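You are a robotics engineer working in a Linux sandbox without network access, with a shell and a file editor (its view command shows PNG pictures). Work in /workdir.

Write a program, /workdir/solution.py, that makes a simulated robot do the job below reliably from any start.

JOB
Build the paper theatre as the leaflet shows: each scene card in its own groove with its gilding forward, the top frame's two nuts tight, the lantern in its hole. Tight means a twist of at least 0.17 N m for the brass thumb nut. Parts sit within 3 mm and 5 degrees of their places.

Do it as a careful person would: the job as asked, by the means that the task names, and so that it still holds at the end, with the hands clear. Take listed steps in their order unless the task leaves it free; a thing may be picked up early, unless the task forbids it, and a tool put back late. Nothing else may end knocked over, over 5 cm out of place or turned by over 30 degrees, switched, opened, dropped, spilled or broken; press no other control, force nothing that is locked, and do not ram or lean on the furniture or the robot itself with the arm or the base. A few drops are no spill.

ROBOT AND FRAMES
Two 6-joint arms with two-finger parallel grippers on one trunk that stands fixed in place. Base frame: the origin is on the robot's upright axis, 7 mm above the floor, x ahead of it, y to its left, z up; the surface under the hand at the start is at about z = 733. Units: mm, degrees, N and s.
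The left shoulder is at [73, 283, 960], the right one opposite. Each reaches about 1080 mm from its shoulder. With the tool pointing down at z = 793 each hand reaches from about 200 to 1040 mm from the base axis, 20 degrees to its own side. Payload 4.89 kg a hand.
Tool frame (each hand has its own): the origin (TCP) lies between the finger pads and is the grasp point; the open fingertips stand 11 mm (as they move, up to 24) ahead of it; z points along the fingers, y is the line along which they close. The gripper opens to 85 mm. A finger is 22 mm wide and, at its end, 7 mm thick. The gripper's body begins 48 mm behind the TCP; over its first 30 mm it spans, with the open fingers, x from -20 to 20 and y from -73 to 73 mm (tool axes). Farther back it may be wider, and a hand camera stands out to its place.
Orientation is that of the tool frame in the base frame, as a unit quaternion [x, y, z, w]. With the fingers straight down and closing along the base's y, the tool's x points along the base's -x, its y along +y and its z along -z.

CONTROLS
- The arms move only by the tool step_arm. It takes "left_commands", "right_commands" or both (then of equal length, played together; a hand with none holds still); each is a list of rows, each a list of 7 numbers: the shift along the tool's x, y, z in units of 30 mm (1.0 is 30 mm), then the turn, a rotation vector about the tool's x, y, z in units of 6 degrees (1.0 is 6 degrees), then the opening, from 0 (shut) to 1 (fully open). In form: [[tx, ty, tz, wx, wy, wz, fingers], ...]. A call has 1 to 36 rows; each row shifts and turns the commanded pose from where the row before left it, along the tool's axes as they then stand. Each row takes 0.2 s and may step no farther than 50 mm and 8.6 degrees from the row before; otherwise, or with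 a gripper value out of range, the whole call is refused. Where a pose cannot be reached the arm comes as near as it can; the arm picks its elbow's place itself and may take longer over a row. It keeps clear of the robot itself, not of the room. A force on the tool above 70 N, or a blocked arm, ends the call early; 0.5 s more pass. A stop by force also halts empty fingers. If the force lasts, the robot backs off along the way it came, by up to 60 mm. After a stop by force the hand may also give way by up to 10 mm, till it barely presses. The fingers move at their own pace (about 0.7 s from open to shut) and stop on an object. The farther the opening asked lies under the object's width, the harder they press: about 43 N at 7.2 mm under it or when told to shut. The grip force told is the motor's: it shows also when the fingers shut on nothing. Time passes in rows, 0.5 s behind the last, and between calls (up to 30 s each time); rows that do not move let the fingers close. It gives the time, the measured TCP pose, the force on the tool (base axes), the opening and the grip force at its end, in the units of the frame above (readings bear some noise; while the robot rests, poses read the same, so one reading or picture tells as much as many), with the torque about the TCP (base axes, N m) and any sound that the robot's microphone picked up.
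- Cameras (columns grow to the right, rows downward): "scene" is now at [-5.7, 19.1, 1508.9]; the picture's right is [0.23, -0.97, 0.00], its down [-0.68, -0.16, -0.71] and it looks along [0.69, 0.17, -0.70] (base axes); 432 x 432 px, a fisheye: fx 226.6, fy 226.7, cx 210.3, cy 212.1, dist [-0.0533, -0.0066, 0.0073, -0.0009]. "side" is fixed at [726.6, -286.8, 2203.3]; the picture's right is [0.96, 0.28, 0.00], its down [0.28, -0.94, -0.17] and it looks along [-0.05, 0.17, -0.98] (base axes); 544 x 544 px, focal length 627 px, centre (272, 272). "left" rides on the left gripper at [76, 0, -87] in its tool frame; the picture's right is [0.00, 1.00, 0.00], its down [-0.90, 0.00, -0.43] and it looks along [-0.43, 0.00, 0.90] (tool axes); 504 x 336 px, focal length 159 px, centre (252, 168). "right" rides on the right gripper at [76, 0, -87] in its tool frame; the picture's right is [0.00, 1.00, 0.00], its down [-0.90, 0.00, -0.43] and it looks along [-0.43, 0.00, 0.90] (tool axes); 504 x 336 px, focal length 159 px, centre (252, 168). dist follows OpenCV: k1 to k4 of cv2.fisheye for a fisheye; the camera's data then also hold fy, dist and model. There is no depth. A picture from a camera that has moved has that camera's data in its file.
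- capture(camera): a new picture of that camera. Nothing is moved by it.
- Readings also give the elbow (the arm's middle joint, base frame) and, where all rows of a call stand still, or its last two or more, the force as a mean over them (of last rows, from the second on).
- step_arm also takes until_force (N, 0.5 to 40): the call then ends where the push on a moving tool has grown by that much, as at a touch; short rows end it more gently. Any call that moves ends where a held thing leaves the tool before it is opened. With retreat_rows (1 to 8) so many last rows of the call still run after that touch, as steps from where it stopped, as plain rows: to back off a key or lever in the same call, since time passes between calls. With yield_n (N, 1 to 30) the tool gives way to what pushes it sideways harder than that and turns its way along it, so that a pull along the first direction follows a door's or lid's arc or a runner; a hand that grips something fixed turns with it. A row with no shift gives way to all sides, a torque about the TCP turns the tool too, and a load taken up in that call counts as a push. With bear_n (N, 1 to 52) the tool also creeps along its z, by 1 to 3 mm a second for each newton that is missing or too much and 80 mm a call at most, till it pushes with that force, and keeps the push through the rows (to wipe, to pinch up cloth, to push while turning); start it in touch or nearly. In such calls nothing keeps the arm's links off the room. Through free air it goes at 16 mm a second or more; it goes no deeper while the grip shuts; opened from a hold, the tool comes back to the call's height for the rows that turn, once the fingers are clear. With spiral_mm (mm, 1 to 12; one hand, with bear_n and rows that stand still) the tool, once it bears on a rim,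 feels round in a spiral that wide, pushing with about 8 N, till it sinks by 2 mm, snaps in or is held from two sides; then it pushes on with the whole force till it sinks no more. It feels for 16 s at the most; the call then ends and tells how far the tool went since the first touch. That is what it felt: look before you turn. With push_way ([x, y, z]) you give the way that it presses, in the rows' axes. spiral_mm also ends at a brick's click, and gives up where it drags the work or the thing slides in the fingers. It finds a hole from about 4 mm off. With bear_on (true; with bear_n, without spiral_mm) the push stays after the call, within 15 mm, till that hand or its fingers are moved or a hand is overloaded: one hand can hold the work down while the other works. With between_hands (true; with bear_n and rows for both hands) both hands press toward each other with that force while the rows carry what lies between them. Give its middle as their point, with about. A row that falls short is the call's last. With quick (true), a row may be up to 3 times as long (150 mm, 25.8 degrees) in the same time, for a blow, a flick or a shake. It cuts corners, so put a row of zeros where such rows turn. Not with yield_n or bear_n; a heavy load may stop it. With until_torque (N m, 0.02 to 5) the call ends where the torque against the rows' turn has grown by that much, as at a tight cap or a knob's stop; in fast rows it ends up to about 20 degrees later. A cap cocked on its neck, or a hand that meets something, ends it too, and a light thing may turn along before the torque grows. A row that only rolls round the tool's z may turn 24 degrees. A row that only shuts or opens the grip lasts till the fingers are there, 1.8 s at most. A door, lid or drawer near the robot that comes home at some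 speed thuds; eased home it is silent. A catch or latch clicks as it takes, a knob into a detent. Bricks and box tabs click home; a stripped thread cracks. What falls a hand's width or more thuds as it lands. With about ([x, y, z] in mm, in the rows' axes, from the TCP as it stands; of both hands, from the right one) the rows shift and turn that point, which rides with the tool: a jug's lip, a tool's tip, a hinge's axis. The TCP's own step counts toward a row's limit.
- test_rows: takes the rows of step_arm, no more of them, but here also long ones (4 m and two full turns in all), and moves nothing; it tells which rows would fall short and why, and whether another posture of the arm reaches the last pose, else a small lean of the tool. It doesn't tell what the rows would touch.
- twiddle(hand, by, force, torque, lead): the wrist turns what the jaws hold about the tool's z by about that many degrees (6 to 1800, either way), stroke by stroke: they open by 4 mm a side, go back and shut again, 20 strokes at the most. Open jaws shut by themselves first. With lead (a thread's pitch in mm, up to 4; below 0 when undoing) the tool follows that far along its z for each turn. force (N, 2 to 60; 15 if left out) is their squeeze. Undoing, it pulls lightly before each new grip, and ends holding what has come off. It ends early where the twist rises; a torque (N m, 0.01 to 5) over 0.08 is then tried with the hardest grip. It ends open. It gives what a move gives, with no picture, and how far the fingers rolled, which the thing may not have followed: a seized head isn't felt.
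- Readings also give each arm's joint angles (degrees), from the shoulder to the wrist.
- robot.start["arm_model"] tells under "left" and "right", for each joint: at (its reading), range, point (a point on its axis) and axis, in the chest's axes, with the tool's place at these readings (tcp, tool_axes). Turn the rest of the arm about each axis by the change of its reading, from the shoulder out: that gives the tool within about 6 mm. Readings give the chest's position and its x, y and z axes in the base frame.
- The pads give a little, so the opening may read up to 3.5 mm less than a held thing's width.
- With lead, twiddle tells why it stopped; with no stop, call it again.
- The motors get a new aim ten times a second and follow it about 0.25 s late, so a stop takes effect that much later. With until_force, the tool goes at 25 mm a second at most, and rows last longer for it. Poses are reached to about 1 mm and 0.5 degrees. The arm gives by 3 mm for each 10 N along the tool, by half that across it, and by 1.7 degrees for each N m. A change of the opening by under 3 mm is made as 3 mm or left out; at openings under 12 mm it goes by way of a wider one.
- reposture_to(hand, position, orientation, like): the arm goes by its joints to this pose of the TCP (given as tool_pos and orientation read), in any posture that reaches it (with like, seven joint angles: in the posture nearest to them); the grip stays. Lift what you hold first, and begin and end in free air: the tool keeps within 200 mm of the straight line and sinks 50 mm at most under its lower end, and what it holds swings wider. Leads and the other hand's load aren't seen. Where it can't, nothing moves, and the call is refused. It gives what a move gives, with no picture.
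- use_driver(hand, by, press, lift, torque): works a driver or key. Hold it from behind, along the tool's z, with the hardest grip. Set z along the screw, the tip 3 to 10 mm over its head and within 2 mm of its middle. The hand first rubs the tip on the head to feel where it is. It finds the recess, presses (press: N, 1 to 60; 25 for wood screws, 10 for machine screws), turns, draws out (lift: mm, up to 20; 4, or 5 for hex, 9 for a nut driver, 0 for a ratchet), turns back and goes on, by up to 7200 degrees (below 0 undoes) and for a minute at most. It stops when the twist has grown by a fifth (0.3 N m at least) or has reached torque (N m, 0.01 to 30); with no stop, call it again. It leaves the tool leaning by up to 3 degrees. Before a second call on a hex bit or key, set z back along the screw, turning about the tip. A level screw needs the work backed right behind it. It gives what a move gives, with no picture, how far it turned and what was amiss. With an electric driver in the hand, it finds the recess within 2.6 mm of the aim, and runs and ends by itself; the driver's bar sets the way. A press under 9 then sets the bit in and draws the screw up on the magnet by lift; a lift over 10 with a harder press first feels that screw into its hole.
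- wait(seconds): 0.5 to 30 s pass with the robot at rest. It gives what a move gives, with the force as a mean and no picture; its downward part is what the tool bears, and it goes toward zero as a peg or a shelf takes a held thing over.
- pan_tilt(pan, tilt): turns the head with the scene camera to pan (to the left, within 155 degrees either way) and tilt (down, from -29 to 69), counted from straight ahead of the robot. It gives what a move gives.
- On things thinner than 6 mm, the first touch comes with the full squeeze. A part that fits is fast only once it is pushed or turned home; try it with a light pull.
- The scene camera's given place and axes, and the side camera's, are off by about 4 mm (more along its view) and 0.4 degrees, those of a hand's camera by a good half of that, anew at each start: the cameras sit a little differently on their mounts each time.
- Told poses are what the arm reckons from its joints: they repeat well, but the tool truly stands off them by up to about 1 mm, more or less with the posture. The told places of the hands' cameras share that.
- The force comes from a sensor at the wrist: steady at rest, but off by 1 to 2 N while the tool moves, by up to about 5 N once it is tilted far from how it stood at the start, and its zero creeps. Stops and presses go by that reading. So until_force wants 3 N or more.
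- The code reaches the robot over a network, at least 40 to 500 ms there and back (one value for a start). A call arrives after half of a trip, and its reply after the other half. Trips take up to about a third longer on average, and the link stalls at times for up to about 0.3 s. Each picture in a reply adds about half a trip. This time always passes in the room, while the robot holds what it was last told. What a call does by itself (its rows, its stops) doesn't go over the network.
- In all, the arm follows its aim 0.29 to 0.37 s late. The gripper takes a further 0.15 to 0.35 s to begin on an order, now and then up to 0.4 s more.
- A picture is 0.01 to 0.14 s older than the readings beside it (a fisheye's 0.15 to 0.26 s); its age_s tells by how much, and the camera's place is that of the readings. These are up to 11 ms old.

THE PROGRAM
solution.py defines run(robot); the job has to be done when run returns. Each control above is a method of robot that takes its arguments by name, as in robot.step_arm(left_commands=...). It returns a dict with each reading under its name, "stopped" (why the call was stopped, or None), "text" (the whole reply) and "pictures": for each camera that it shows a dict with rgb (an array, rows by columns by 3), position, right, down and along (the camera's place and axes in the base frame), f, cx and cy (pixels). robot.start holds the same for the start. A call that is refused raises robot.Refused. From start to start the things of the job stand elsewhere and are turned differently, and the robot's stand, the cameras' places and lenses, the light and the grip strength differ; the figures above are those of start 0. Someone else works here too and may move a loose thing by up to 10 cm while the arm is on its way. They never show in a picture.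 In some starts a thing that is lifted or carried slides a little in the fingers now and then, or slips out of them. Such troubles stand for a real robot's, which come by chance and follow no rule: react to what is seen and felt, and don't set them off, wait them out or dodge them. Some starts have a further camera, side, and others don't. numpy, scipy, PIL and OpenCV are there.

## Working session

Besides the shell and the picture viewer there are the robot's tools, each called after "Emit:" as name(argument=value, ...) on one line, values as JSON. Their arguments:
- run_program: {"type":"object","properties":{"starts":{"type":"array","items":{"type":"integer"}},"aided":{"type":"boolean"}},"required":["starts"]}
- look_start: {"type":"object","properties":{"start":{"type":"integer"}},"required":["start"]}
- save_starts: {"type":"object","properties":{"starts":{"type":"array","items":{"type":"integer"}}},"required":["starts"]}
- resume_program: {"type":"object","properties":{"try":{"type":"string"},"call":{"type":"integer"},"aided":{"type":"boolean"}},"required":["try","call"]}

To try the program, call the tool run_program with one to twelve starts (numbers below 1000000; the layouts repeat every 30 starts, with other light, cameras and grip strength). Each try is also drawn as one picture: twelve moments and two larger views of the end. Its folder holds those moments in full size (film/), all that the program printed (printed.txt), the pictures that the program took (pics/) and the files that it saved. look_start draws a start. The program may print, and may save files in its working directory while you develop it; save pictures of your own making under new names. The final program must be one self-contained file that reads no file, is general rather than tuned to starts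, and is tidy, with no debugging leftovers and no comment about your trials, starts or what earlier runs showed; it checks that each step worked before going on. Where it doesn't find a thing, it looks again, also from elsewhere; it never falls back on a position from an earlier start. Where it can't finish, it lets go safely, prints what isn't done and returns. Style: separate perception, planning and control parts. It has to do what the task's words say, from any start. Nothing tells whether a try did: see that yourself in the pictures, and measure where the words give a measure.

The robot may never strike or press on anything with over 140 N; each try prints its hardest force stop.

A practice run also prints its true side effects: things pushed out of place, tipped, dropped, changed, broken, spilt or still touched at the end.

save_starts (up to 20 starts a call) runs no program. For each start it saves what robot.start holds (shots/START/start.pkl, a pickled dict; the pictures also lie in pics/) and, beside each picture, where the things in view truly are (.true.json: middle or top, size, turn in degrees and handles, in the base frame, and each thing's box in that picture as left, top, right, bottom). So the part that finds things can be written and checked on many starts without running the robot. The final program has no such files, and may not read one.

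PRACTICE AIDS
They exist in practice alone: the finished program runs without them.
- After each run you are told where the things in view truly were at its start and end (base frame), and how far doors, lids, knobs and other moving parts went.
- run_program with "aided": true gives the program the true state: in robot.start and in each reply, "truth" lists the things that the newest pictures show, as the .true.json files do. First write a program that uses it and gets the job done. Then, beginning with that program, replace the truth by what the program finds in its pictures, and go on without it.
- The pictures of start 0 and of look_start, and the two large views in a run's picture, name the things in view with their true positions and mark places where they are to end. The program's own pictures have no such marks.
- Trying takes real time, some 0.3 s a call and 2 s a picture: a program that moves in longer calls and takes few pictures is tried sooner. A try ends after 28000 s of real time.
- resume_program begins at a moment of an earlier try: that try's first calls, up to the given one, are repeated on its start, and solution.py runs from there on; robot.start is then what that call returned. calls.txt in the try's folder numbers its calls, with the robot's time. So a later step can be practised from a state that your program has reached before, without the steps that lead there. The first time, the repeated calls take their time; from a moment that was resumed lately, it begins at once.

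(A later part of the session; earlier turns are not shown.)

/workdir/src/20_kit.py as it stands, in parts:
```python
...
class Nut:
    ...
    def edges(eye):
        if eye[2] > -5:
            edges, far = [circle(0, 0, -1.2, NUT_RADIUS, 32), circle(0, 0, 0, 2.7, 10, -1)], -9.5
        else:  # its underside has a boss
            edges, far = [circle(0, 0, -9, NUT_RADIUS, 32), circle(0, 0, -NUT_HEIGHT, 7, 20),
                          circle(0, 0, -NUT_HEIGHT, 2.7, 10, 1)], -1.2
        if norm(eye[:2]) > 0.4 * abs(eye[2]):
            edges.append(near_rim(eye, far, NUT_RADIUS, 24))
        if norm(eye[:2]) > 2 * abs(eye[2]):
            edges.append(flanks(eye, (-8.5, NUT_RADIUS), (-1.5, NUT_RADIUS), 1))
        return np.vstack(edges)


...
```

```bash
cd /workdir && cat src/60_job.py
```

```text
# ======================================================================================
# The job
# ======================================================================================

LOOKOUTS = [(x, y) for x in (-60, 130) for y in (0, 240, -240, 460, -460)]
FARTHEST_LOOK = 200.0  # behind this, the hand would come near the leaflet
# Shifts of the aim, try by try, for a part that does not go in.
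NUDGES = ((0, 0), (0, 0), (0.7, 0), (-0.7, 0), (0, 1), (0, -1), (0, 2.2), (0, -2.2))


class Job:
    def __init__(self, robot):
        readings = dict(robot.start)
        self.arms = [Arm(robot, readings, side) for side in ("right", "left")]
        self.scene = None

    # ---- getting about ----

    def park(self, arm):
        spot_aside = shift(430, arm.sign * 520, self.scene.plinth[2, 3] + 300) @ pointing_down()
        if gap_between(arm.pose, spot_aside)[0] > 20:
            arm.move(*route(self.scene, arm.pose, spot_aside, arm.load))

    def other(self, arm):
        return self.arms[arm is self.arms[0]]

    def travel(self, arm, goal):
        """Take one hand to a pose, with the other out of its way. The lantern, which would
        roll far, is carried low."""
        self.park(self.other(arm))
        arm.move(*route(self.scene, arm.pose, goal, arm.load, low=arm.carries(Lantern)))

    def look_from(self, arm, x, y, z, lean=0.0):
        """A picture with the TCP as near to this place over the plinth as the arm reaches."""
        self.travel(arm, within_reach(arm, self.scene.plinth @ shift(x, y, z) @ pointing_down(0, lean)))
        return arm.look()

    def arm_for(self, x, y, z, rather):
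        """The arm that reaches this place over the plinth; if both or neither do, the one given."""
        place = self.scene.plinth @ shift(x, y, z) @ pointing_down()
        return max((rather, *self.arms), key=lambda arm: arm.kinematics.slack(place) > 10)

    def withdraw(self):
        """Put back what is still held and take both hands out of the way."""
        for arm in self.arms:
            if arm.hold:
                self.set_down(arm)
            elif arm.asked_opening < GRIPS[Card].release:
                arm.grip(GRIPS[Card].release)
        for arm in self.arms:
            self.park(arm)

    # ---- finding things ----

    def find_plinth(self):
        table = shift(z=735)
        for lookout in (None, (650, -60), (500, 200), (500, -300)):
            for arm in self.arms:
                home = arm.pose
                if lookout:
                    arm.move(shift(*lookout, 1080) @ pointing_down())
                view = arm.look()
                arm.mount = view.mount = calibrate_mount([view])
                arm.move(home)
                for fit in spot([view], UPRIGHT[Plinth], table):
                    return level(fit.pose)
        raise Trouble("the plinth was not found")

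    def survey(self):
        for arm in self.arms:
            arm.grip(FULL_OPENING)
        scene = self.scene = Scene(self.find_plinth())
        for arm in self.arms:
            views = [self.look_from(arm, x, arm.sign * y, z)
                     for x, y, z in ((20, 60, 190), (-100, 235, 150), (-20, 235, 155), (50, 235, 150))]
            arm.mount = calibrate_mount(views)
            for view in views:
                view.mount = arm.mount
            arm.roll, plinth = calibrate_roll(views, scene.plinth)
            for view in views:
                view.tool = view.tool @ turn(z=arm.roll)
            arm.grey = colour_at(views, apply(plinth, line((-40, 0, 0), (60, 0, 0), 8)[:, :3]))
            for view in views:
                view.grey = arm.grey
            scene.plinth = level(plinth)
            scene.note(views, Wall)
            scene.note(views, Card, rows=[wall.pose[:3, 3] for wall in scene.known("wall")
                                          if (inv(plinth) @ wall.pose)[1, 3] * arm.sign > 0])
            if not scene.known("leaflet"):
                scene.note([self.look_from(arm, 0, arm.sign * 40, 190, 25)], Leaflet)
            for shape in (Frame, Lantern, Nut):
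                scene.note(views, shape)
        scene.note_slots()

    def locate(self, kind, near):
        """The loose thing of a kind that is nearest to a pose. If that is in doubt or unknown,
        looks where it was last or is glimpsed, and then all round."""
        scene, visited = self.scene, []
        hints = scene.known(kind, near)
        if hints and hints[0].merit > GLIMPSED:
            return hints[0]
        last = hints[0].pose if hints else near
        lookouts = sorted(LOOKOUTS, key=lambda place: gap_between(scene.plinth @ shift(*place), last)[0])
        for _ in range(len(LOOKOUTS) + 4):
            places = [apply(inv(scene.plinth), hint.middle)[:2] for hint in hints] + lookouts
            places = [place for place in places if all(norm(place - seen) > 40 for seen in visited)]
            if not places:
                break
            visited.append(np.array(places[0]))
            views = self.look_round(*places[0])
            scene.note(views, SHAPES[kind])
            scene.note_fallen(views, kind, last)
            hints = scene.known(kind, near)
            for thing in hints:
                if thing.fallen and norm(apply(inv(scene.plinth), thing.middle)[:2] - visited[-1]) > 90:
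                    thing.merit = GLIMPSED
                if thing.merit > GLIMPSED:
                    scene.note_slots()
                    return thing
        raise Trouble("the part was not found")

    def look_round(self, x, y):
        """Pictures of a place of the plinth's frame from three sides."""
        arm = self.arm_for(x + 60, y, 190, rather=self.arms[int(y > 0)])
        arm.grip(FULL_OPENING)
        return [self.look_from(arm, min(x + dx, FARTHEST_LOOK), y + dy, z)
                for dx, dy, z in ((-20, 0, 190), (20, 45, 160), (75, -45, 150))]

    # ---- picking up and setting down ----

    @staticmethod
    def close_on(thing, plan, goal):
        """Close the fingers on a thing at a pose of the tool; False if they did not get it."""
        arm, grip, opening = plan.arm, plan.grip, plan.arm.asked_opening
        near = stand_off(thing, goal, min(grip.depth + 8, 38, gap_between(arm.pose, goal)[0]))
        way = unit((goal - near)[:3, 3])
        arm.move(near)
        arm.settle(near, 0.6)
        if not arm.lower(goal[2, 3], 5, 2.5, way) or arm.pose[2, 3] < goal[2, 3] + 3.5:
            arm.grip(0)
            if grip.fits(arm.opening):
                off = six_of(inv(arm.pose) @ goal)
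                picked = shift(off[0], 0, off[2]) @ inv(plan.grasp)
                arm.hold = Hold(thing, grip, picked, picked)
                return True
            arm.grip(opening)
        arm.move(near, raised(near, 20))
        return False

    def take(self, thing, plan, goal):
        """Grip a thing and lift it; False if that failed."""
        if self.close_on(thing, plan, goal):
            plan.arm.move(raised(plan.arm.pose, plan.grip.lift), stride=6)
        return plan.arm.hold is not None

    def pick(self, thing, plan):
        """Look at a loose thing from close by and take it; False if that failed."""
        arm, scene = plan.arm, self.scene
        arm.grip(plan.grip.opening)
        with suppress(FellShort):
            self.travel(arm, stand_off(thing, thing.stance @ plan.grasp))
        there = arm.near(stand_off(thing, thing.stance @ plan.grasp)) and (
            scene.confirm(arm.look(), thing) or thing.shape is Card)
        scene.loose.remove(thing)
        if not there or not self.take(thing, plan, thing.stance @ plan.grasp):
            scene.misses.append((arm.side, thing.stance @ plan.grasp))
            return False
        if thing.shape in (Frame, Nut) and not self.check_hold(arm, arm.look()):
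            self.set_down(arm)  # it was shifted after the look
        return arm.hold is not None

    @staticmethod
    def check_hold(arm, view):
        """See how the held part lies in the fingers now; False if it is not seen there."""
        hold = arm.hold
        if not hold.grip.fits(arm.opening):
            raise Slipped(f"the part slipped out of the {arm.side} hand")
        measured = measure_in_hand(view, hold.thing.shape, hold.picked, hold.grip.slides)
        if measured is not None:
            hold.measured = measured
        return measured is not None

    @staticmethod
    def let_go(arm, away=(0, 0, 30)):
        arm.grip(arm.hold.grip.release)
        arm.hold = None
        arm.move(shift(*away) @ arm.pose, stride=8)

    def set_down(self, arm, place=None):
        """Set the held thing down, by default where it came from."""
        hold = arm.hold
        hold.thing.pose = place = self.scene.resting_place(hold.thing) if place is None else place
        self.travel(arm, raised(place @ inv(hold.measured), 45))
        self.check_hold(arm, arm.look())
        for dx in (0, 0.8, -0.8, 1.6, -1.6, 2.4, -2.4):  # feeling for the rack's slot
            goal = place @ shift(dx) @ inv(hold.measured)
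            arm.settle(raised(goal, arm.pose[2, 3] + 5 - goal[2, 3]))
            arm.sink(goal[2, 3] - 3)
            if arm.pose[2, 3] < goal[2, 3] + 8:
                break
        self.let_go(arm)

    def hand_over(self, first, second):
        """Hold a part that was picked up lying upright, and take it by its top with the other
        hand; False if that failed and it was laid down again."""
        giver, taker, thing = first.arm, second.arm, first.arm.hold.thing
        self.travel(giver, self.scene.plinth @ first.seat @ first.grasp)
        self.check_hold(giver, giver.look())
        upright = Thing(thing.kind, giver.pose @ giver.hold.measured)
        taker.grip(second.grip.opening)
        taker.move(*route(self.scene, taker.pose, stand_off(upright, upright.pose @ second.grasp), []))
        if not self.close_on(upright, second, upright.pose @ second.grasp):
            self.set_down(giver, thing.pose)
            return False
        taker.hold.thing, thing.fallen = thing, ()
        self.let_go(giver, -60 * giver.pose[:3, 2])
        return True

    def draw_upright(self, wall, leaning, plan):
        """Hook a finger over the top of a wall in a leaning pose, draw it upright between the
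        fingers and take it; False if that failed."""
        arm, path = plan.arm, hooking_path(leaning, plan)
        self.scene.loose.remove(wall)
        arm.grip(plan.grip.opening)
        self.travel(arm, raised(path[0], 20))
        if any(arm.creep(pose, 8) for pose in path):
            arm.move(raised(arm.pose, 40), stride=6)
            return False
        return self.take(wall, plan, wall.pose @ plan.grasp)

    def fetch(self, thing, seats):
        """Get a thing into a hand that can put it in one of seats(grasp), and tell that hand's
        plan; None if the thing has to be looked for again."""
        scene = self.scene
        if plan := plan_transfer(self.arms, scene, thing, seating_grips(thing), seats):
            if thing.shape is Frame:  # in the hand, it will hide the theatre
                self.travel(plan.arm, raised(scene.plinth @ plan.seat @ plan.grasp, 45))
                scene.update_plinth(plan.arm.look())
            return plan if self.pick(thing, plan) else None
        if thing.shape is Wall and 5 < tilt_of(thing.stance) < 45:
            leaning, foot = thing.pose, level(thing.pose @ shift(z=-WALL_HEIGHT))
            thing.pose, thing.fallen = raised(foot, WALL_HEIGHT + 4), ()
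            if plan := plan_transfer(self.arms, scene, thing, seating_grips(thing), seats):
                return plan if self.draw_upright(thing, leaning, plan) else None
        elif plans := plan_hand_over(self.arms, scene, thing, seats):
            return plans[1] if self.pick(thing, plans[0]) and self.hand_over(*plans) else None
        elif thing.shape is Nut and (plan := plan_shifting(self.arms, scene, thing)):
            if self.pick(thing, plan):
                self.set_down(plan.arm, scene.plinth @ plan.seat)
            return None
        raise Trouble("the part cannot be reached")

    # ---- putting in ----

    def line_up(self, arm, seat, entry, aside):
        """Bring the held part over its seat, a little above where it enters, and tell the tool's
        pose that seats it. The first look is from aside, where the part hides less of the theatre."""
        scene, hold = self.scene, arm.hold

        def above(pose):
            return raised(pose, 30) if arm.carries(Lantern) else cruising(pose, scene.plinth, arm.load)

        self.travel(arm, above(scene.plinth @ shift(y=aside) @ seat @ inv(hold.measured)))
        view = arm.look()
        self.check_hold(arm, view)
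        scene.update_plinth(view, moved(arm.load, view.tool))
        goal = scene.plinth @ seat @ inv(hold.measured)
        arm.move(above(goal), raised(goal, entry + 13), stride=15)
        view = arm.look()
        if hold.thing.shape not in (Wall, Card):  # their edges now mingle with the theatre's
            self.check_hold(arm, view)
        scene.update_plinth(view, moved(arm.load, view.tool))
        return scene.plinth @ seat @ inv(hold.measured)

    def insert(self, arm, seat, entry, aside):
        """Lower the held part into its seat, which it enters so far above; False if it won't go."""
        shape = arm.hold.thing.shape
        for attempt, (dx, dy) in enumerate(NUDGES):
            goal = self.line_up(arm, seat, entry, aside)
            goal = shift(*self.scene.plinth[:3, :3] @ (dx, dy, 0)) @ goal
            as_picked = (self.scene.plinth @ seat @ inv(arm.hold.picked))[2, 3]
            goal[2, 3] = seated = max(goal[2, 3], as_picked)
            arm.settle(raised(goal, entry + 8))
            if arm.sink(seated + max(entry - 7, 2)):
                if attempt == 0 or shape not in (Nut, Lantern):
                    continue
                arm.bear(8, spiral_mm=4)
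                if norm((arm.pose - goal)[:2, 3]) > 3.5:  # the part has tipped over, not sunk in
                    continue
            if not arm.sink(seated + 9, 6, 4.0):
                arm.sink(as_picked + arm.hold.grip.short)
            if arm.pose[2, 3] < seated + (12 if shape in (Card, Frame) else 3.5):
                return True
        return False

    def feel_top(self, arm, place, wiggle=False):
        """Press lightly with shut fingers at a place of the plinth's frame, and tell how far above
        it they meet something. With wiggle, they work down what has caught on the way."""
        top = apply(self.scene.plinth @ place, (0, 0, tip_reach(0)))
        touch = shift(*top) @ pointing_down(heading(arm.pose))
        arm.grip(0)
        if arm.opening > 1.5:
            raise Trouble("the part sticks up out of its place")
        self.travel(arm, raised(touch, 26))
        for _ in range(4):
            arm.lower(top[2] - 3.5, 3)
            height = arm.pose[2, 3] - top[2]
            if height < 1.5:
                break
            if wiggle:
                arm.bear(8, spiral_mm=4)
                arm.move(raised(arm.pose, 6), raised(touch, height + 6), stride=15)
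        arm.move(raised(touch, 30), stride=15)
        return height

    def check_seated(self, arm, kind, seat):
        """The pose in which a part stands in the theatre; None if it is not in its seat."""
        if SHAPES[kind] is Card:
            return seat if abs(self.feel_top(arm, seat)) < 2.5 else None
        if SHAPES[kind] is Frame:  # its holes may catch on the studs
            for y in (66, -66, 66):
                arm = self.arm_for(STAGE_X, y, FRAME_TOP + 55, rather=arm)
                if abs(self.feel_top(arm, shift(STAGE_X, y, FRAME_TOP), wiggle=True)) > 2.5:
                    return None
        x, y = seat[:2, 3]
        for dx, dy, z in ((30, -0.4 * y, 160), (0, 0, 190), (-30, -0.7 * y, 160)):
            arm = self.arm_for(x + dx, y + dy, z, rather=arm)
            pose = self.scene.inspect(self.look_from(arm, x + dx, y + dy, z), kind, seat)
            if pose is not None and (np.abs(pose[:3, 3] - seat[:3, 3]) < (2, 2, 3)).all():
                return shift(*pose[:2, 3], seat[2, 3]) @ turn(z=yaw_of(pose))
        return None

    def put_in(self, plan, entry, aside):
        """Seat the held part and let go of it; if it then sits wrong, take it again and start over.
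        False if it was put back or has fallen."""
        arm, thing = plan.arm, plan.arm.hold.thing
        for _ in range(4):
            if not self.insert(arm, plan.seat, entry, aside):
                self.set_down(arm)
                return False
            released, thing.fallen = arm.pose, ()
            self.let_go(arm)
            pose = self.check_seated(arm, thing.kind, plan.seat)
            if pose is not None:
                self.scene.built.append(Thing(thing.kind, pose))
                return True
            arm.grip(plan.grip.release)
            self.travel(arm, stand_off(thing, released))
            if not self.take(thing, plan, released):
                thing.pose = self.scene.plinth @ plan.seat
                return False
        raise Trouble("the part does not sit in its place")

    def fit(self, kind, seats, entry, aside):
        """Fetch a part and put it in one of seats(grasp), which it enters so far above.
        aside(plan) tells where to look from before."""
        scene = self.scene
        for _ in range(8):
            thing = self.locate(kind, scene.plinth @ seats(np.eye(4))[0])
            try:
                plan = self.fetch(thing, seats)
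                if plan and self.put_in(plan, entry, aside(plan)):
                    return
            except Slipped:
                for arm in self.arms:
                    if arm.hold:
                        thing.pose[:2, 3] = (arm.pose @ arm.hold.measured)[:2, 3]
                        arm.hold = None
            scene.doubt(thing)
        raise Trouble("the part could not be put in")

    def fit_wall(self, side):
        seat = shift(STAGE_X, side * WALL_Y, WALL_TOP) @ turn(z=90 * side)
        self.fit("wall", lambda grasp: [seat], WALL_HEIGHT - WALL_TOP, lambda plan: -25 * side)

    def fit_card(self, name):
        x = GROOVES[list(CARDS).index(name)]
        walls = [part.pose for part in self.scene.built if part.shape is Wall]
        right, left = sorted((apply(wall, (-1, -x * np.sign(wall[1, 3]), 0)) for wall in walls), key=lambda end: end[1])
        yaw = np.degrees(np.arctan2(right[0] - left[0], left[1] - right[1]))
        seat = shift(*(left + right)[:2] / 2, CARD_HEIGHT) @ turn(z=yaw)
        self.fit(name, lambda grasp: [seat], WALL_TOP, lambda plan: -25 * np.sign(plan.grasp[1, 0]))

    def fit_frame(self):
        seats = [shift(STAGE_X, 0, FRAME_TOP) @ turn(z=yaw) for yaw in (0, 180)]
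        self.fit("frame", lambda grasp: seats, STUD_TOP - WALL_TOP, lambda plan: 0)

    def fit_nut(self, side):
        top = FRAME_TOP + THREAD_TURNS * THREAD_PITCH + NUT_HEIGHT
        self.fit("nut", facing_robot([shift(STAGE_X, side * STUD_Y, top)]),
                 STUD_TOP + NUT_HEIGHT - top, lambda plan: -25 * side)

    def fit_lantern(self):
        seat = shift(*LANTERN_HOLE, LANTERN_HEIGHT - LANTERN_PEG)
        self.fit("lantern", facing_robot([seat]), LANTERN_PEG, lambda plan: -25)

    # ---- the nuts ----

    def screw(self, nut, turns, squeeze):
        """Screw a nut down by so many turns, or till it is tight; tells whether it is."""
        scene, lowest = self.scene, FRAME_TOP + NUT_HEIGHT
        arm, pose = plan_screwing(self.arms, scene.plinth @ nut.pose)
        arm.grip(GRIPS[Nut].opening)
        self.travel(arm, raised(pose, 35))
        scene.update_plinth(arm.look())
        pose = shift(*apply(scene.plinth, nut.pose[:3, 3])[:2] - pose[:2, 3], 0) @ pose
        arm.settle(raised(pose, 15), 0.6)
        wrist, offset, tight = arm.wrist, pose[2, 3] - nut.pose[2, 3], False
        for left in range(360 * turns, 0, -720):
            arm.move(pose_of(arm.pose[:3, :3], (*pose[:2, 3], offset + nut.pose[2, 3])), stride=6)
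            rolled, twist = arm.twiddle(min(left, 720), TIGHT, squeeze)
            nut.pose[2, 3] = max(lowest, nut.pose[2, 3] - THREAD_PITCH * rolled / 360)
            if twist >= TIGHT:
                nut.pose[2, 3], tight = lowest, True
                arm.twiddle(90, TIGHTEST, HARD_SQUEEZE)
                break
        arm.move(raised(arm.pose, 30), stride=10)
        arm.unwind(wrist)
        return tight

    def tighten_nuts(self):
        """The studs stand outside the walls, so that one nut alone would lever the frame up.
        Both are run down to a turn short, and then tightened in turn, twice over."""
        first, second = (part for part in self.scene.built if part.shape is Nut)
        for nut in (first, second):
            self.screw(nut, int(THREAD_TURNS) - 1, LIGHT_SQUEEZE)
        tight = {}
        for count, nut in enumerate((second, first) * 3, 1):
            tight[nut] = self.screw(nut, 5, HARD_SQUEEZE)
            if count >= 4 and all(tight.values()):
                return
        raise Trouble("a nut turns without getting tight")


def run(robot):
    job = Job(robot)
    steps = [("finding the parts", job.survey),
             ("the left wall", job.fit_wall, 1),
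             ("the right wall", job.fit_wall, -1),
             *((f"the {name} card", job.fit_card, name) for name in CARDS),
             ("the top frame", job.fit_frame),
             ("the right nut", job.fit_nut, -1),
             ("the left nut", job.fit_nut, 1),
             ("tightening the nuts", job.tighten_nuts),
             ("the lantern", job.fit_lantern)]
    for done, (title, step, *arguments) in enumerate(steps):
        try:
            step(*arguments)
        except (Trouble, robot.Refused) as trouble:
            print(f"Stopped at {title}: {trouble}.")
            print(f"Not done: {', '.join(title for title, *_ in steps[done:])}.")
            break
    else:
        print("The theatre is built.")
    try:
        job.withdraw()
    except (Trouble, robot.Refused) as trouble:
        print(f"The hands could not be cleared: {trouble}.")
```

```bash
cd /workdir && cat dev.py && cat sm.py && cat exp/lib.py && cat mkres.py && cat tmp/n3.py && cat off.py
```

```text
# ---------------- development hooks (not part of the final program) ----------------
import pickle, time
np.set_printoptions(precision=2, suppress=True, linewidth=200)
_LOG = []; _REC = []; _N = [0]
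def log(*a):
    _LOG.append(' '.join(str(np.round(x, 2)) if isinstance(x, (float, np.floating)) else str(x) for x in a))
_look = Arm.look
def _look2(self):
    v = _look(self); v.n = _N[0]
    _REC.append(dict(n=v.n, side=self.side, image=v.image.astype('u1'), focal=v.focal, centre=v.centre, tool=v.tool, mount=v.mount, opening=v.opening, grey=v.grey, truth=self.readings.get('truth')))
    return v
Arm.look = _look2
_call = Arm.call
def _call2(self, control, **k):
    r = _call(self, control, **k); _N[0] += 1
    if control != 'capture':
        o = {a: b for a, b in k.items() if 'commands' not in a and a not in ('push_way', 'hand')}
        n = len(k.get(self.side + '_commands', []))
        log(f'#{_N[0]} t={r.get("time_s")} {self.side} {control} n={n} {o or ""} p={self.pose[:3,3]} w={self.opening} F={np.array(self.readings[self.side+"_wrist_force"])} M={np.array(self.readings[self.side+"_moment"])} G={self.readings[self.side+"_gripper_force"]}', str(r.get('stopped') or '').replace('the force on the tool changed by as much as was asked','TOUCH').split('; the commanded')[0][:200],
            ' | '.join(l for l in r['text'].split('\n') if not l.startswith(('time_s', 'left_', 'right_', 'chest', 'head pan', 'left joints', 'right joints', 'stopped', 'stops so far'))))
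    return r
Arm.call = _call2
_fit = fit_edges
_OV = {}; _Q = [0]
_spot = spot
def spot(views, pat, *a, **k):
    shape = pat.shape
    _Q[0] = 1
    try: F = _spot(views, pat, *a, **k)
    finally: _Q[0] = 0
    log('   spot', shape.__name__, [v.n for v in views], *[f'{f.pose[:2,3]} {f.merit:.0f};' for f in F]); return F
_spf = spot_fallen
def spot_fallen(views, pat, *a, **k):
    _Q[0] = 1
    try: F = _spf(views, pat, *a, **k)
    finally: _Q[0] = 0
    log('   fallen', pat.shape.__name__, [v.n for v in views], *[f'{apply(f.pose,(0,0,pat.shape.boxes[0].pose[2,3]))} tilt {tilt_of(f.pose):.0f} {f.merit:.0f};' for f in F[:3]]); return F
def fit_edges(views, shape, place, sigma, reaches, blockers=(), start=None):
    f = _fit(views, shape, place, sigma, reaches, blockers, start)
    name = getattr(shape, '__name__', type(shape).__name__)
    if not _Q[0]: log(f'   fit {name} views={[getattr(v,"n",0) for v in views]} x={f.values} sd={f.spread} sup={f.support:.2f} n={f.count}')
    for v in ([] if _Q[0] else views):
        pose = place(f.values, v)
        pts, nn, found, _ = match_edges(v, shape, pose, 1.5, blockers)
        px = v.pixels(apply(inv(v.camera) @ pose, pts))
        _OV.setdefault(getattr(v, 'n', 0), {})[name + str(np.round(pose[:2, 3] / 12))] = (px, (px * nn).sum(1) - found)
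    return f
_STATES = {}
def true(word):
    T = _REC[-1]['truth']; T = T['things'] if isinstance(T, dict) else T
    return [(t['centre'], t['yaw'], t['tilt']) for t in T if word in t['name']]
def snapshot(job, tag):
    _STATES[_N[0]] = pickle.dumps((tag, job.scene.plinth, [a.grey for a in job.arms], [(t.kind, t.pose, t.merit, t.colour) for t in job.scene.loose], [(t.kind, t.pose) for t in job.scene.built],
        [(t.kind, t.pose) for t in job.scene.slots], [(a.mount, a.roll, a.asked_opening) for a in job.arms], {k: job.arms[0].robot.start.get(k) for k in ('arm_model', 'chest axes', 'chest position')}))
    log('STATE', _N[0], tag)
def restore(robot, blob, n):
    tag, plinth, grey, loose, built, racks, arms, start = pickle.loads(blob)
    robot.start.update(start); job = Job(robot); _N[0] = n
    job.scene = Scene(plinth, [Thing(*t) for t in loose], [Thing(*t) for t in built], [Thing(*t) for t in racks] if isinstance(racks, list) else [])
    if not isinstance(racks, list): job.scene.note_slots()
    for t in job.scene.loose:
        if t.colour is None and t.kind in CARDS: t.colour = np.array(CARDS[t.kind])
    for k, a in enumerate(job.arms): a.grey = grey[k] if isinstance(grey, list) else grey
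    for a, (m, r, o) in zip(job.arms, arms): a.mount, a.roll, a.asked_opening = m, r, o
    return job
def _wrap(name):
    f = getattr(Job, name)
    def g(self, *a, **k):
        snapshot(self, (name, *a)); return f(self, *a, **k)
    setattr(Job, name, g)
for _n in ('fit_wall', 'fit_card', 'fit_frame', 'fit_nut', 'tighten_nuts', 'fit_lantern'): _wrap(_n)
_plan = plan_transfer
def plan_transfer(arms, scene, thing, *a, **k):
    p = _plan(arms, scene, thing, *a, **k)
    log('PLAN', thing.kind + '-FALLEN' * bool(thing.fallen), six_of(inv(scene.plinth) @ thing.pose), *((p.arm.side, 'grasp', six_of(p.grasp)[:3], 'pick', heading(thing.pose @ p.grasp), 'put', heading(p.seat @ p.grasp), 'lean', tilt_of(p.grasp), p.merit) if p else ('NONE',)))
    return p
_insp = Scene.inspect
def _insp2(self, view, kind, seat, *a, **k):
    p = _insp(self, view, kind, seat, *a, **k); log('SEATED', kind, None if p is None else six_of(inv(seat) @ p)); return p
Scene.inspect = _insp2
_mih = measure_in_hand
def measure_in_hand(view, shape, held, *a, **k):
    p = _mih(view, shape, held, *a, **k); true = ''
    T = _REC[-1]['truth']; T = T['things'] if isinstance(T, dict) else T
    if T:
        mid = shape.boxes[0].pose[2, 3]; c = apply(view.tool @ held, (0, 0, mid)); t = min(T, key=lambda t: norm(t['centre'] - c))
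        true = f"TRUE {t['name'].split()[-1]} off {(t['centre'] - c) @ view.tool[:3, :3]} tilt {t.get('tilt')} est {'' if p is None else apply(p, (0, 0, mid)) - apply(held, (0, 0, mid))}"
    log('INHAND', shape.__name__, view.n, None if p is None else six_of(p @ inv(held))[3:], true); return p
_conf = Scene.confirm
def _conf2(self, view, thing):
    r = _conf(self, view, thing)
    if not r: log('GONE', thing.kind, view.n)
    return r
Scene.confirm = _conf2
_ft = Job.feel_top
def _ft2(self, arm, seat, **k):
    r = _ft(self, arm, seat, **k); log('FELT', r); return r
Job.feel_top = _ft2
def _tinit(self, *a):
    import traceback; Exception.__init__(self, *a); log('TROUBLE' if type(self) is Trouble else 'SLIPPED', a, [f'{f.name}:{f.lineno}' for f in traceback.extract_stack()[-5:-1]])
Trouble.__init__ = _tinit
_sd = Job.set_down
def _sd2(self, *a):
    log('SETDOWN'); return _sd(self, *a)
Job.set_down = _sd2
_tk = Job.take
def _tk2(*a):
    log('TAKE'); return _tk(*a)
Job.take = _tk2
_lu = Job.line_up
def _lu2(self, *a):
    g = _lu(self, *a); log('LINEUP', g[:3, 3]); return g
Job.line_up = _lu2
_DROP = {}
_play = Arm.play
def _play2(self, rows, **o):
    k = self.hold and self.hold.thing.kind
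    if k in _DROP and not o and any(any(r[:6]) for r in rows):
        if _DROP[k] < len(rows):
            n = _DROP.pop(k); rows = [list(r) for r in rows[:n + 3]]
            rows += [[0] * 7 for _ in range(n + 3 - len(rows))]
            for r in rows[n:]: r[6] = (self.hold.grip.width + 4) / 85
            h, self.hold = self.hold, None
            _play(self, rows); self.hold = h; log('INJECTED', k, n)
            raise Slipped('injected')
        _DROP[k] -= len(rows)
    return _play(self, rows, **o)
Arm.play = _play2
_co = Job.close_on
def _co2(thing, plan, goal):
    T = _REC[-1]['truth']; T = T['things'] if isinstance(T, dict) else T
    if T:
        c = apply(thing.pose, (0, 0, thing.shape.boxes[0].pose[2, 3])); t = min(T, key=lambda t: norm(t['centre'] - c))
        log('AIM', thing.kind, 'fallen' * bool(thing.fallen), c - t['centre'], round(np.degrees(np.arccos(min(1, thing.pose[2, 2])))), t['tilt'], t['name'])
    r = _co(thing, plan, goal)
    if not r: log('MISSED', thing.kind)
    return r
Job.close_on = staticmethod(_co2)
_run = run
def run(robot):
    t0 = time.process_time()
    try:
        _run(robot)
    except Exception as e:
        import traceback; log('TROUBLE', repr(e), [f'{f.name}:{f.lineno}' for f in traceback.extract_tb(e.__traceback__)]); print('FAILED', repr(e))
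    finally:
        log('cpu', time.process_time() - t0)
        open('log.txt', 'w').write('\n'.join(_LOG) + '\n')
        for r in _REC: r['jpg'] = cv2.imencode('.png', r.pop('image'))[1]
        pickle.dump((_REC, _OV), open('views.pkl', 'wb')); pickle.dump(_STATES, open('states.pkl', 'wb'))
# sm.py RUNGLOB : one-line-per-part summary
import sys,glob,re
for d in sorted(glob.glob(f'/workdir/runs/{sys.argv[1]}*')):
    L=open(d+'/log.txt').read().split('\n'); out=[]; cur=None
    for l in L:
        if l.startswith('STATE'): cur=dict(tag=re.sub(r"[(),']|fit_|card ",'',l.split(' ',2)[2])+'@'+l.split()[1],plans=0,inh=0,odd=[]); out.append(cur)
        elif cur is None: continue
        elif l.startswith('PLAN'):
            cur['plans']+=1
            if 'NONE' in l: cur['odd'].append('noplan')
        elif l.startswith('LINEUP'): cur['inh']+=1
        elif l.startswith('TAKE'): cur['takes']=cur.get('takes',0)+1; cur['odd']+=['retake']*(cur['takes']>cur['plans'])
        elif l.startswith('SETDOWN'): cur['odd'].append('SETDOWN')
        elif l.startswith('INHAND'):
            if ' None' in l.split('TRUE')[0]: cur['odd'].append('inhand?'+l.split()[2])
        elif l.startswith('GONE'): cur['odd'].append('gone'+l.split()[2])
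        elif l.startswith('SEATED') and 'None' in l: cur['odd'].append('unseated')
        elif l.startswith('#') and re.search('thud|sound|left the tool|leaves|slip|crack|blocked',l): cur['odd'].append('EVENT'+l.split()[0])
    print(d.split('/')[-1],' '.join(f"[{c['tag']} p{c['plans']} h{c['inh']} {' '.join(c['odd'])}]" for c in out if c['plans']>1 or c['odd'] or c['inh']>1),'|',out[-1]['tag'] if out else '',[l for l in L if re.match('TROUBLE',l)], L[-2])
def grab(job, thing, home):
    scene = job.scene; seat = inv(scene.plinth) @ home
    plan = plan_transfer(job.arms, scene, thing, [GRIPS[thing.shape], replace(GRIPS[thing.shape], opening=10, depth=9)], facing_robot([seat]) if thing.shape in (Nut, Lantern) else lambda g: [seat, seat @ turn(z=180)][:1 + (thing.shape is Frame)])
    assert job.pick(thing, plan); return plan
def drop(job, thing, where):
    plan = grab(job, thing, level(where)); arm = plan.arm
    if (inv(job.scene.plinth @ plan.seat) @ where)[0, 0] < 0 and thing.shape is Frame: where = where @ turn(z=180)
    if thing.shape in (Nut, Lantern): where = where @ inv(level(where)) @ job.scene.plinth @ plan.seat
    job.travel(arm, where @ inv(arm.hold.measured)); w = arm.hold.grip.width; arm.hold = None
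    arm.grip(w + 12); arm.move(raised(arm.pose, 30)); thing.pose = level(where); job.scene.doubt(thing); arm.look(); log('INJECTED', thing.kind, true(thing.kind))
def series(job, kind, fit, offs, near=np.eye(4)):
    scene = job.scene; thing = scene.known(kind, near)[0]; home = level(thing.pose)
    for k, off in enumerate(offs):
        if k:
            part = scene.built.pop(); thing = Thing(part.kind, scene.plinth @ part.pose, 500, CARDS.get(part.kind)); scene.loose.append(thing)
            if thing.shape is Card: thing.pose = raised(thing.pose, 5)
        drop(job, thing, off(home) if callable(off) else home @ off); fit(); print(_N[0], true(kind))
# mkres.py RUN CALL body.py : builds solution.py that resumes with `job` restored and runs body (a def resumed(job))
import sys,pickle,glob,base64,subprocess
d=sorted(glob.glob(f'/workdir/runs/{sys.argv[1]}*'))[0]; n=int(sys.argv[2])
blob=pickle.load(open(d+'/states.pkl','rb'))[n]
open('/workdir/tmp/res.py','w').write(f"\n\nimport base64\n_BLOB=base64.b64decode({base64.b64encode(blob)!r})\n"+open(sys.argv[3]).read()+f"\ndef run(robot):\n    resumed(restore(robot,_BLOB,{n}))\n")
subprocess.run(['./build.sh','tmp/res.py'],check=True); print(d,pickle.loads(blob)[0])
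from off import *
CASES=[('050',(316,318,320)),('050',(324,)),('050',(330,)),('050',(362,364,366)),('050',(406,408,410)),('050',(452,454,456)),('050',(497,499,501)),('052_start41',(335,337,339)),('052_start41',(374,376,378)),('052_start41',(387,)),('052_start41',(349,))]
ims=[]
for r,ns in CASES:
    V=views(r); vs=[V[n] for n in ns]; t=min(tr(vs[0],'nut'),key=lambda t:norm(t['centre']-vs[0].tool[:3,3])); c=t['centre']
    H=[turn(),turn(y=180)]+[turn(z=a)@turn(y=90) for a in range(0,360,30)]
    F=[align(vs,Nut,shift(*c)@h@shift(z=7),(3,3,3,3,3,.1) if k<2 else (3,3,3,10,3,.1),(3,2,1.5,1.5),pivot=(0,0,-7)) for k,h in enumerate(H)]
    F=F[:2]+[max(F[2:],key=lambda f:f.merit)]
    print(r,ns[0],t['tilt'],[f'{f.merit:.0f}/{f.support:.2f}@{norm(apply(f.pose,(0,0,-7))-c):.1f}' for f in F])
    f=F[{0:0,180:1,90:2}[round(t['tilt']/90)*90]]
    for v in vs[-2:]: v.ov={}; overlay(v,Nut,f.pose); ims.append(crop_at(v,c,22,4,True))
sheet(ims,6)
# offline helpers: exec the sources
import glob,pickle,json,os
exec(''.join(open(f).read() for f in sorted(glob.glob('/workdir/src/*.py'))))
np.set_printoptions(precision=2,suppress=True,linewidth=200)
def from_pic(p,pos,w):
    axes=np.array([p[n] for n in("right","down","along")]).T
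    R=Rotation.from_matrix(axes@CAMERA_MOUNT[:3,:3].T).as_matrix()
    return View(p['rgb'].astype('f4'),p['f'],np.array([p['cx'],p['cy']])-.5,pose_of(R,pos),CAMERA_MOUNT,w,np.zeros(3))
def start_view(s,h):
    d=pickle.load(open(f'/workdir/shots/{s}/start.pkl','rb')); return from_pic(d['pictures'][h],d[h+'_tool_pos'],85.2)
def things(s):
    th={}
    for c in('scene','side','right','left'):
        for t in json.load(open(f'/workdir/shots/{s%30}/pics/000_{c}.true.json'))['things']: th[(t['name'],tuple(t['centre']))]=t
    return list(th.values())
def true_plinth(s):
    t=[t for t in things(s) if t['name']=='theatre plinth'][0]; return shift(*t['centre'][:2],t['foot_top_z'][0]+PLINTH_HEIGHT)@turn(z=t['yaw']+90)
def rundir(r): return sorted(glob.glob(f'/workdir/runs/{r}*' if '_' not in str(r) else f'/workdir/runs/{r}'))[0]
def states(r): return {k:pickle.loads(b) for k,b in pickle.load(open(rundir(r)+'/states.pkl','rb')).items()}
def scene_at(r,n):
    S=states(r); st=S[max([k for k in S if k<=n],default=min(S))]; sc=Scene(st[1],[Thing(*t) for t in st[3]],[Thing(*t) for t in st[4]],[Thing(*t) for t in st[5]] if isinstance(st[5],list) else []); return sc
def views(r):
    rec,ov=pickle.load(open(rundir(r)+'/views.pkl','rb')); V={}
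    for q in rec:
        v=View(cv2.imdecode(q['jpg'],1).astype('f4'),q['focal'],q['centre'],q['tool'],q['mount'],q['opening'],None); v.n=q['n']; v.side=q['side']; v.ov=ov.get(v.n,{}); v.truth=q['truth']; v.grey=q.get('grey'); V[v.n]=v
    S=states(r)
    if S:
        g=S[min(S)][2]
        for v in V.values(): v.grey=g[v.side=='left'] if isinstance(g,list) else g
    return V
def show(v,k=2,crop=None,ov=True,gamma=.75,flip=False):
    im=cv2.resize((255*(np.clip(v.image[...,::-1],0,255)/255)**gamma).astype('u1'),None,fx=k,fy=k,interpolation=cv2.INTER_CUBIC)
    if ov:
        for px,m in getattr(v,'ov',{}).values():
            for u,e in zip(px,m): cv2.circle(im,tuple(int(x) for x in np.round(((u+.5)*k-.5)*8)),8,(0,255,0) if abs(e)<.6 else (0,0,255),-1,cv2.LINE_AA,3)
    if crop: im=im[int(crop[1]*k):int(crop[3]*k),int(crop[0]*k):int(crop[2]*k)].copy()
    if flip: im=im[::-1,::-1].copy()
    cv2.putText(im,str(getattr(v,'n','')),(3,14),0,.5,(0,255,255),1)
    return im
def overlay(v,shape,pose,blockers=(),name='o'):
    pts,nn,found,_=match_edges(v,shape,pose,1.5,blockers); px=v.pixels(apply(inv(v.camera)@pose,pts))
    if not hasattr(v,'ov'): v.ov={}
    v.ov[name]=(px,(px*nn).sum(1)-found)
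def sheet(ims,cols,out='/workdir/tmp/a.png'):
    H=max(i.shape[0] for i in ims);W=max(i.shape[1] for i in ims); rows=(len(ims)+cols-1)//cols
    S=np.zeros((rows*H,cols*W,3),np.uint8)
    for k,i in enumerate(ims): S[k//cols*H:k//cols*H+i.shape[0],k%cols*W:k%cols*W+i.shape[1]]=i
    cv2.imwrite(out,S)

def crop_at(v,p,half=30,k=6,ov=False):
    u=v.pixels(apply(inv(v.camera),p)); x,y=int(np.clip(u[0]-half,0,504-2*half)),int(np.clip(u[1]-half,0,336-2*half))
    return show(v,k,(x,y,x+2*half,y+2*half),ov=ov)
def startno(d): return int(d.split('start')[-1])
def surveyed(d):
    """views with calibrated mounts and rolls, and the plinth"""
    V=views(os.path.basename(d)); s=startno(d); P=true_plinth(s); out={}
    for h in('right','left'):
        vs=[v for v in V.values() if v.side==h]; m=calibrate_mount(vs[1:4])
        for v in vs: v.mount=m
        P=spot(vs[1:2],Plinth,shift(z=735))[0].pose
        r,P=calibrate_roll(vs[1:],P)
        for v in vs: v.tool=v.tool@turn(z=r)
        out[h]=(vs,level(P))
    return out
def tr(v,w): return [t for t in ((v.truth['things'] if isinstance(v.truth,dict) else v.truth) or []) if w in t['name']]
```

```bash
cd /workdir && sed -i 's/circle(0, 0, -NUT_HEIGHT, 7, 20)/circle(0, 0, -NUT_HEIGHT, 7.8, 20)/' src/20_kit.py && ./py tmp/n3.py && ./build.sh && rm -rf tmp/src_053 && cp -r src tmp/src_053
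```

```text
050 316 180 ['92/0.87@1.5', '141/0.85@0.8', '131/0.78@3.3']
050 324 180 ['35/0.86@2.4', '50/0.87@3.7', '39/0.76@1.8']
050 330 180 ['23/0.79@1.7', '51/0.95@2.8', '31/0.74@1.9']
050 362 180 ['82/0.79@2.8', '137/0.85@0.3', '63/0.66@0.7']
050 406 180 ['51/0.68@1.4', '137/0.87@1.1', '92/0.72@2.3']
050 452 0 ['118/0.97@1.7', '116/0.81@1.7', '87/0.69@2.7']
050 497 90 ['11/0.54@1.6', '22/0.56@1.0', '126/0.79@1.0']
052_start41 335 0 ['114/0.91@2.5', '101/0.76@4.6', '66/0.68@3.9']
052_start41 374 0 ['116/0.91@0.9', '113/0.78@2.7', '62/0.65@2.3']
052_start41 387 0 ['41/1.00@1.3', '15/0.64@4.5', '21/0.66@2.7']
052_start41 349 0 ['35/0.95@1.5', '-11/0.39@0.2', '27/0.74@3.6']
```

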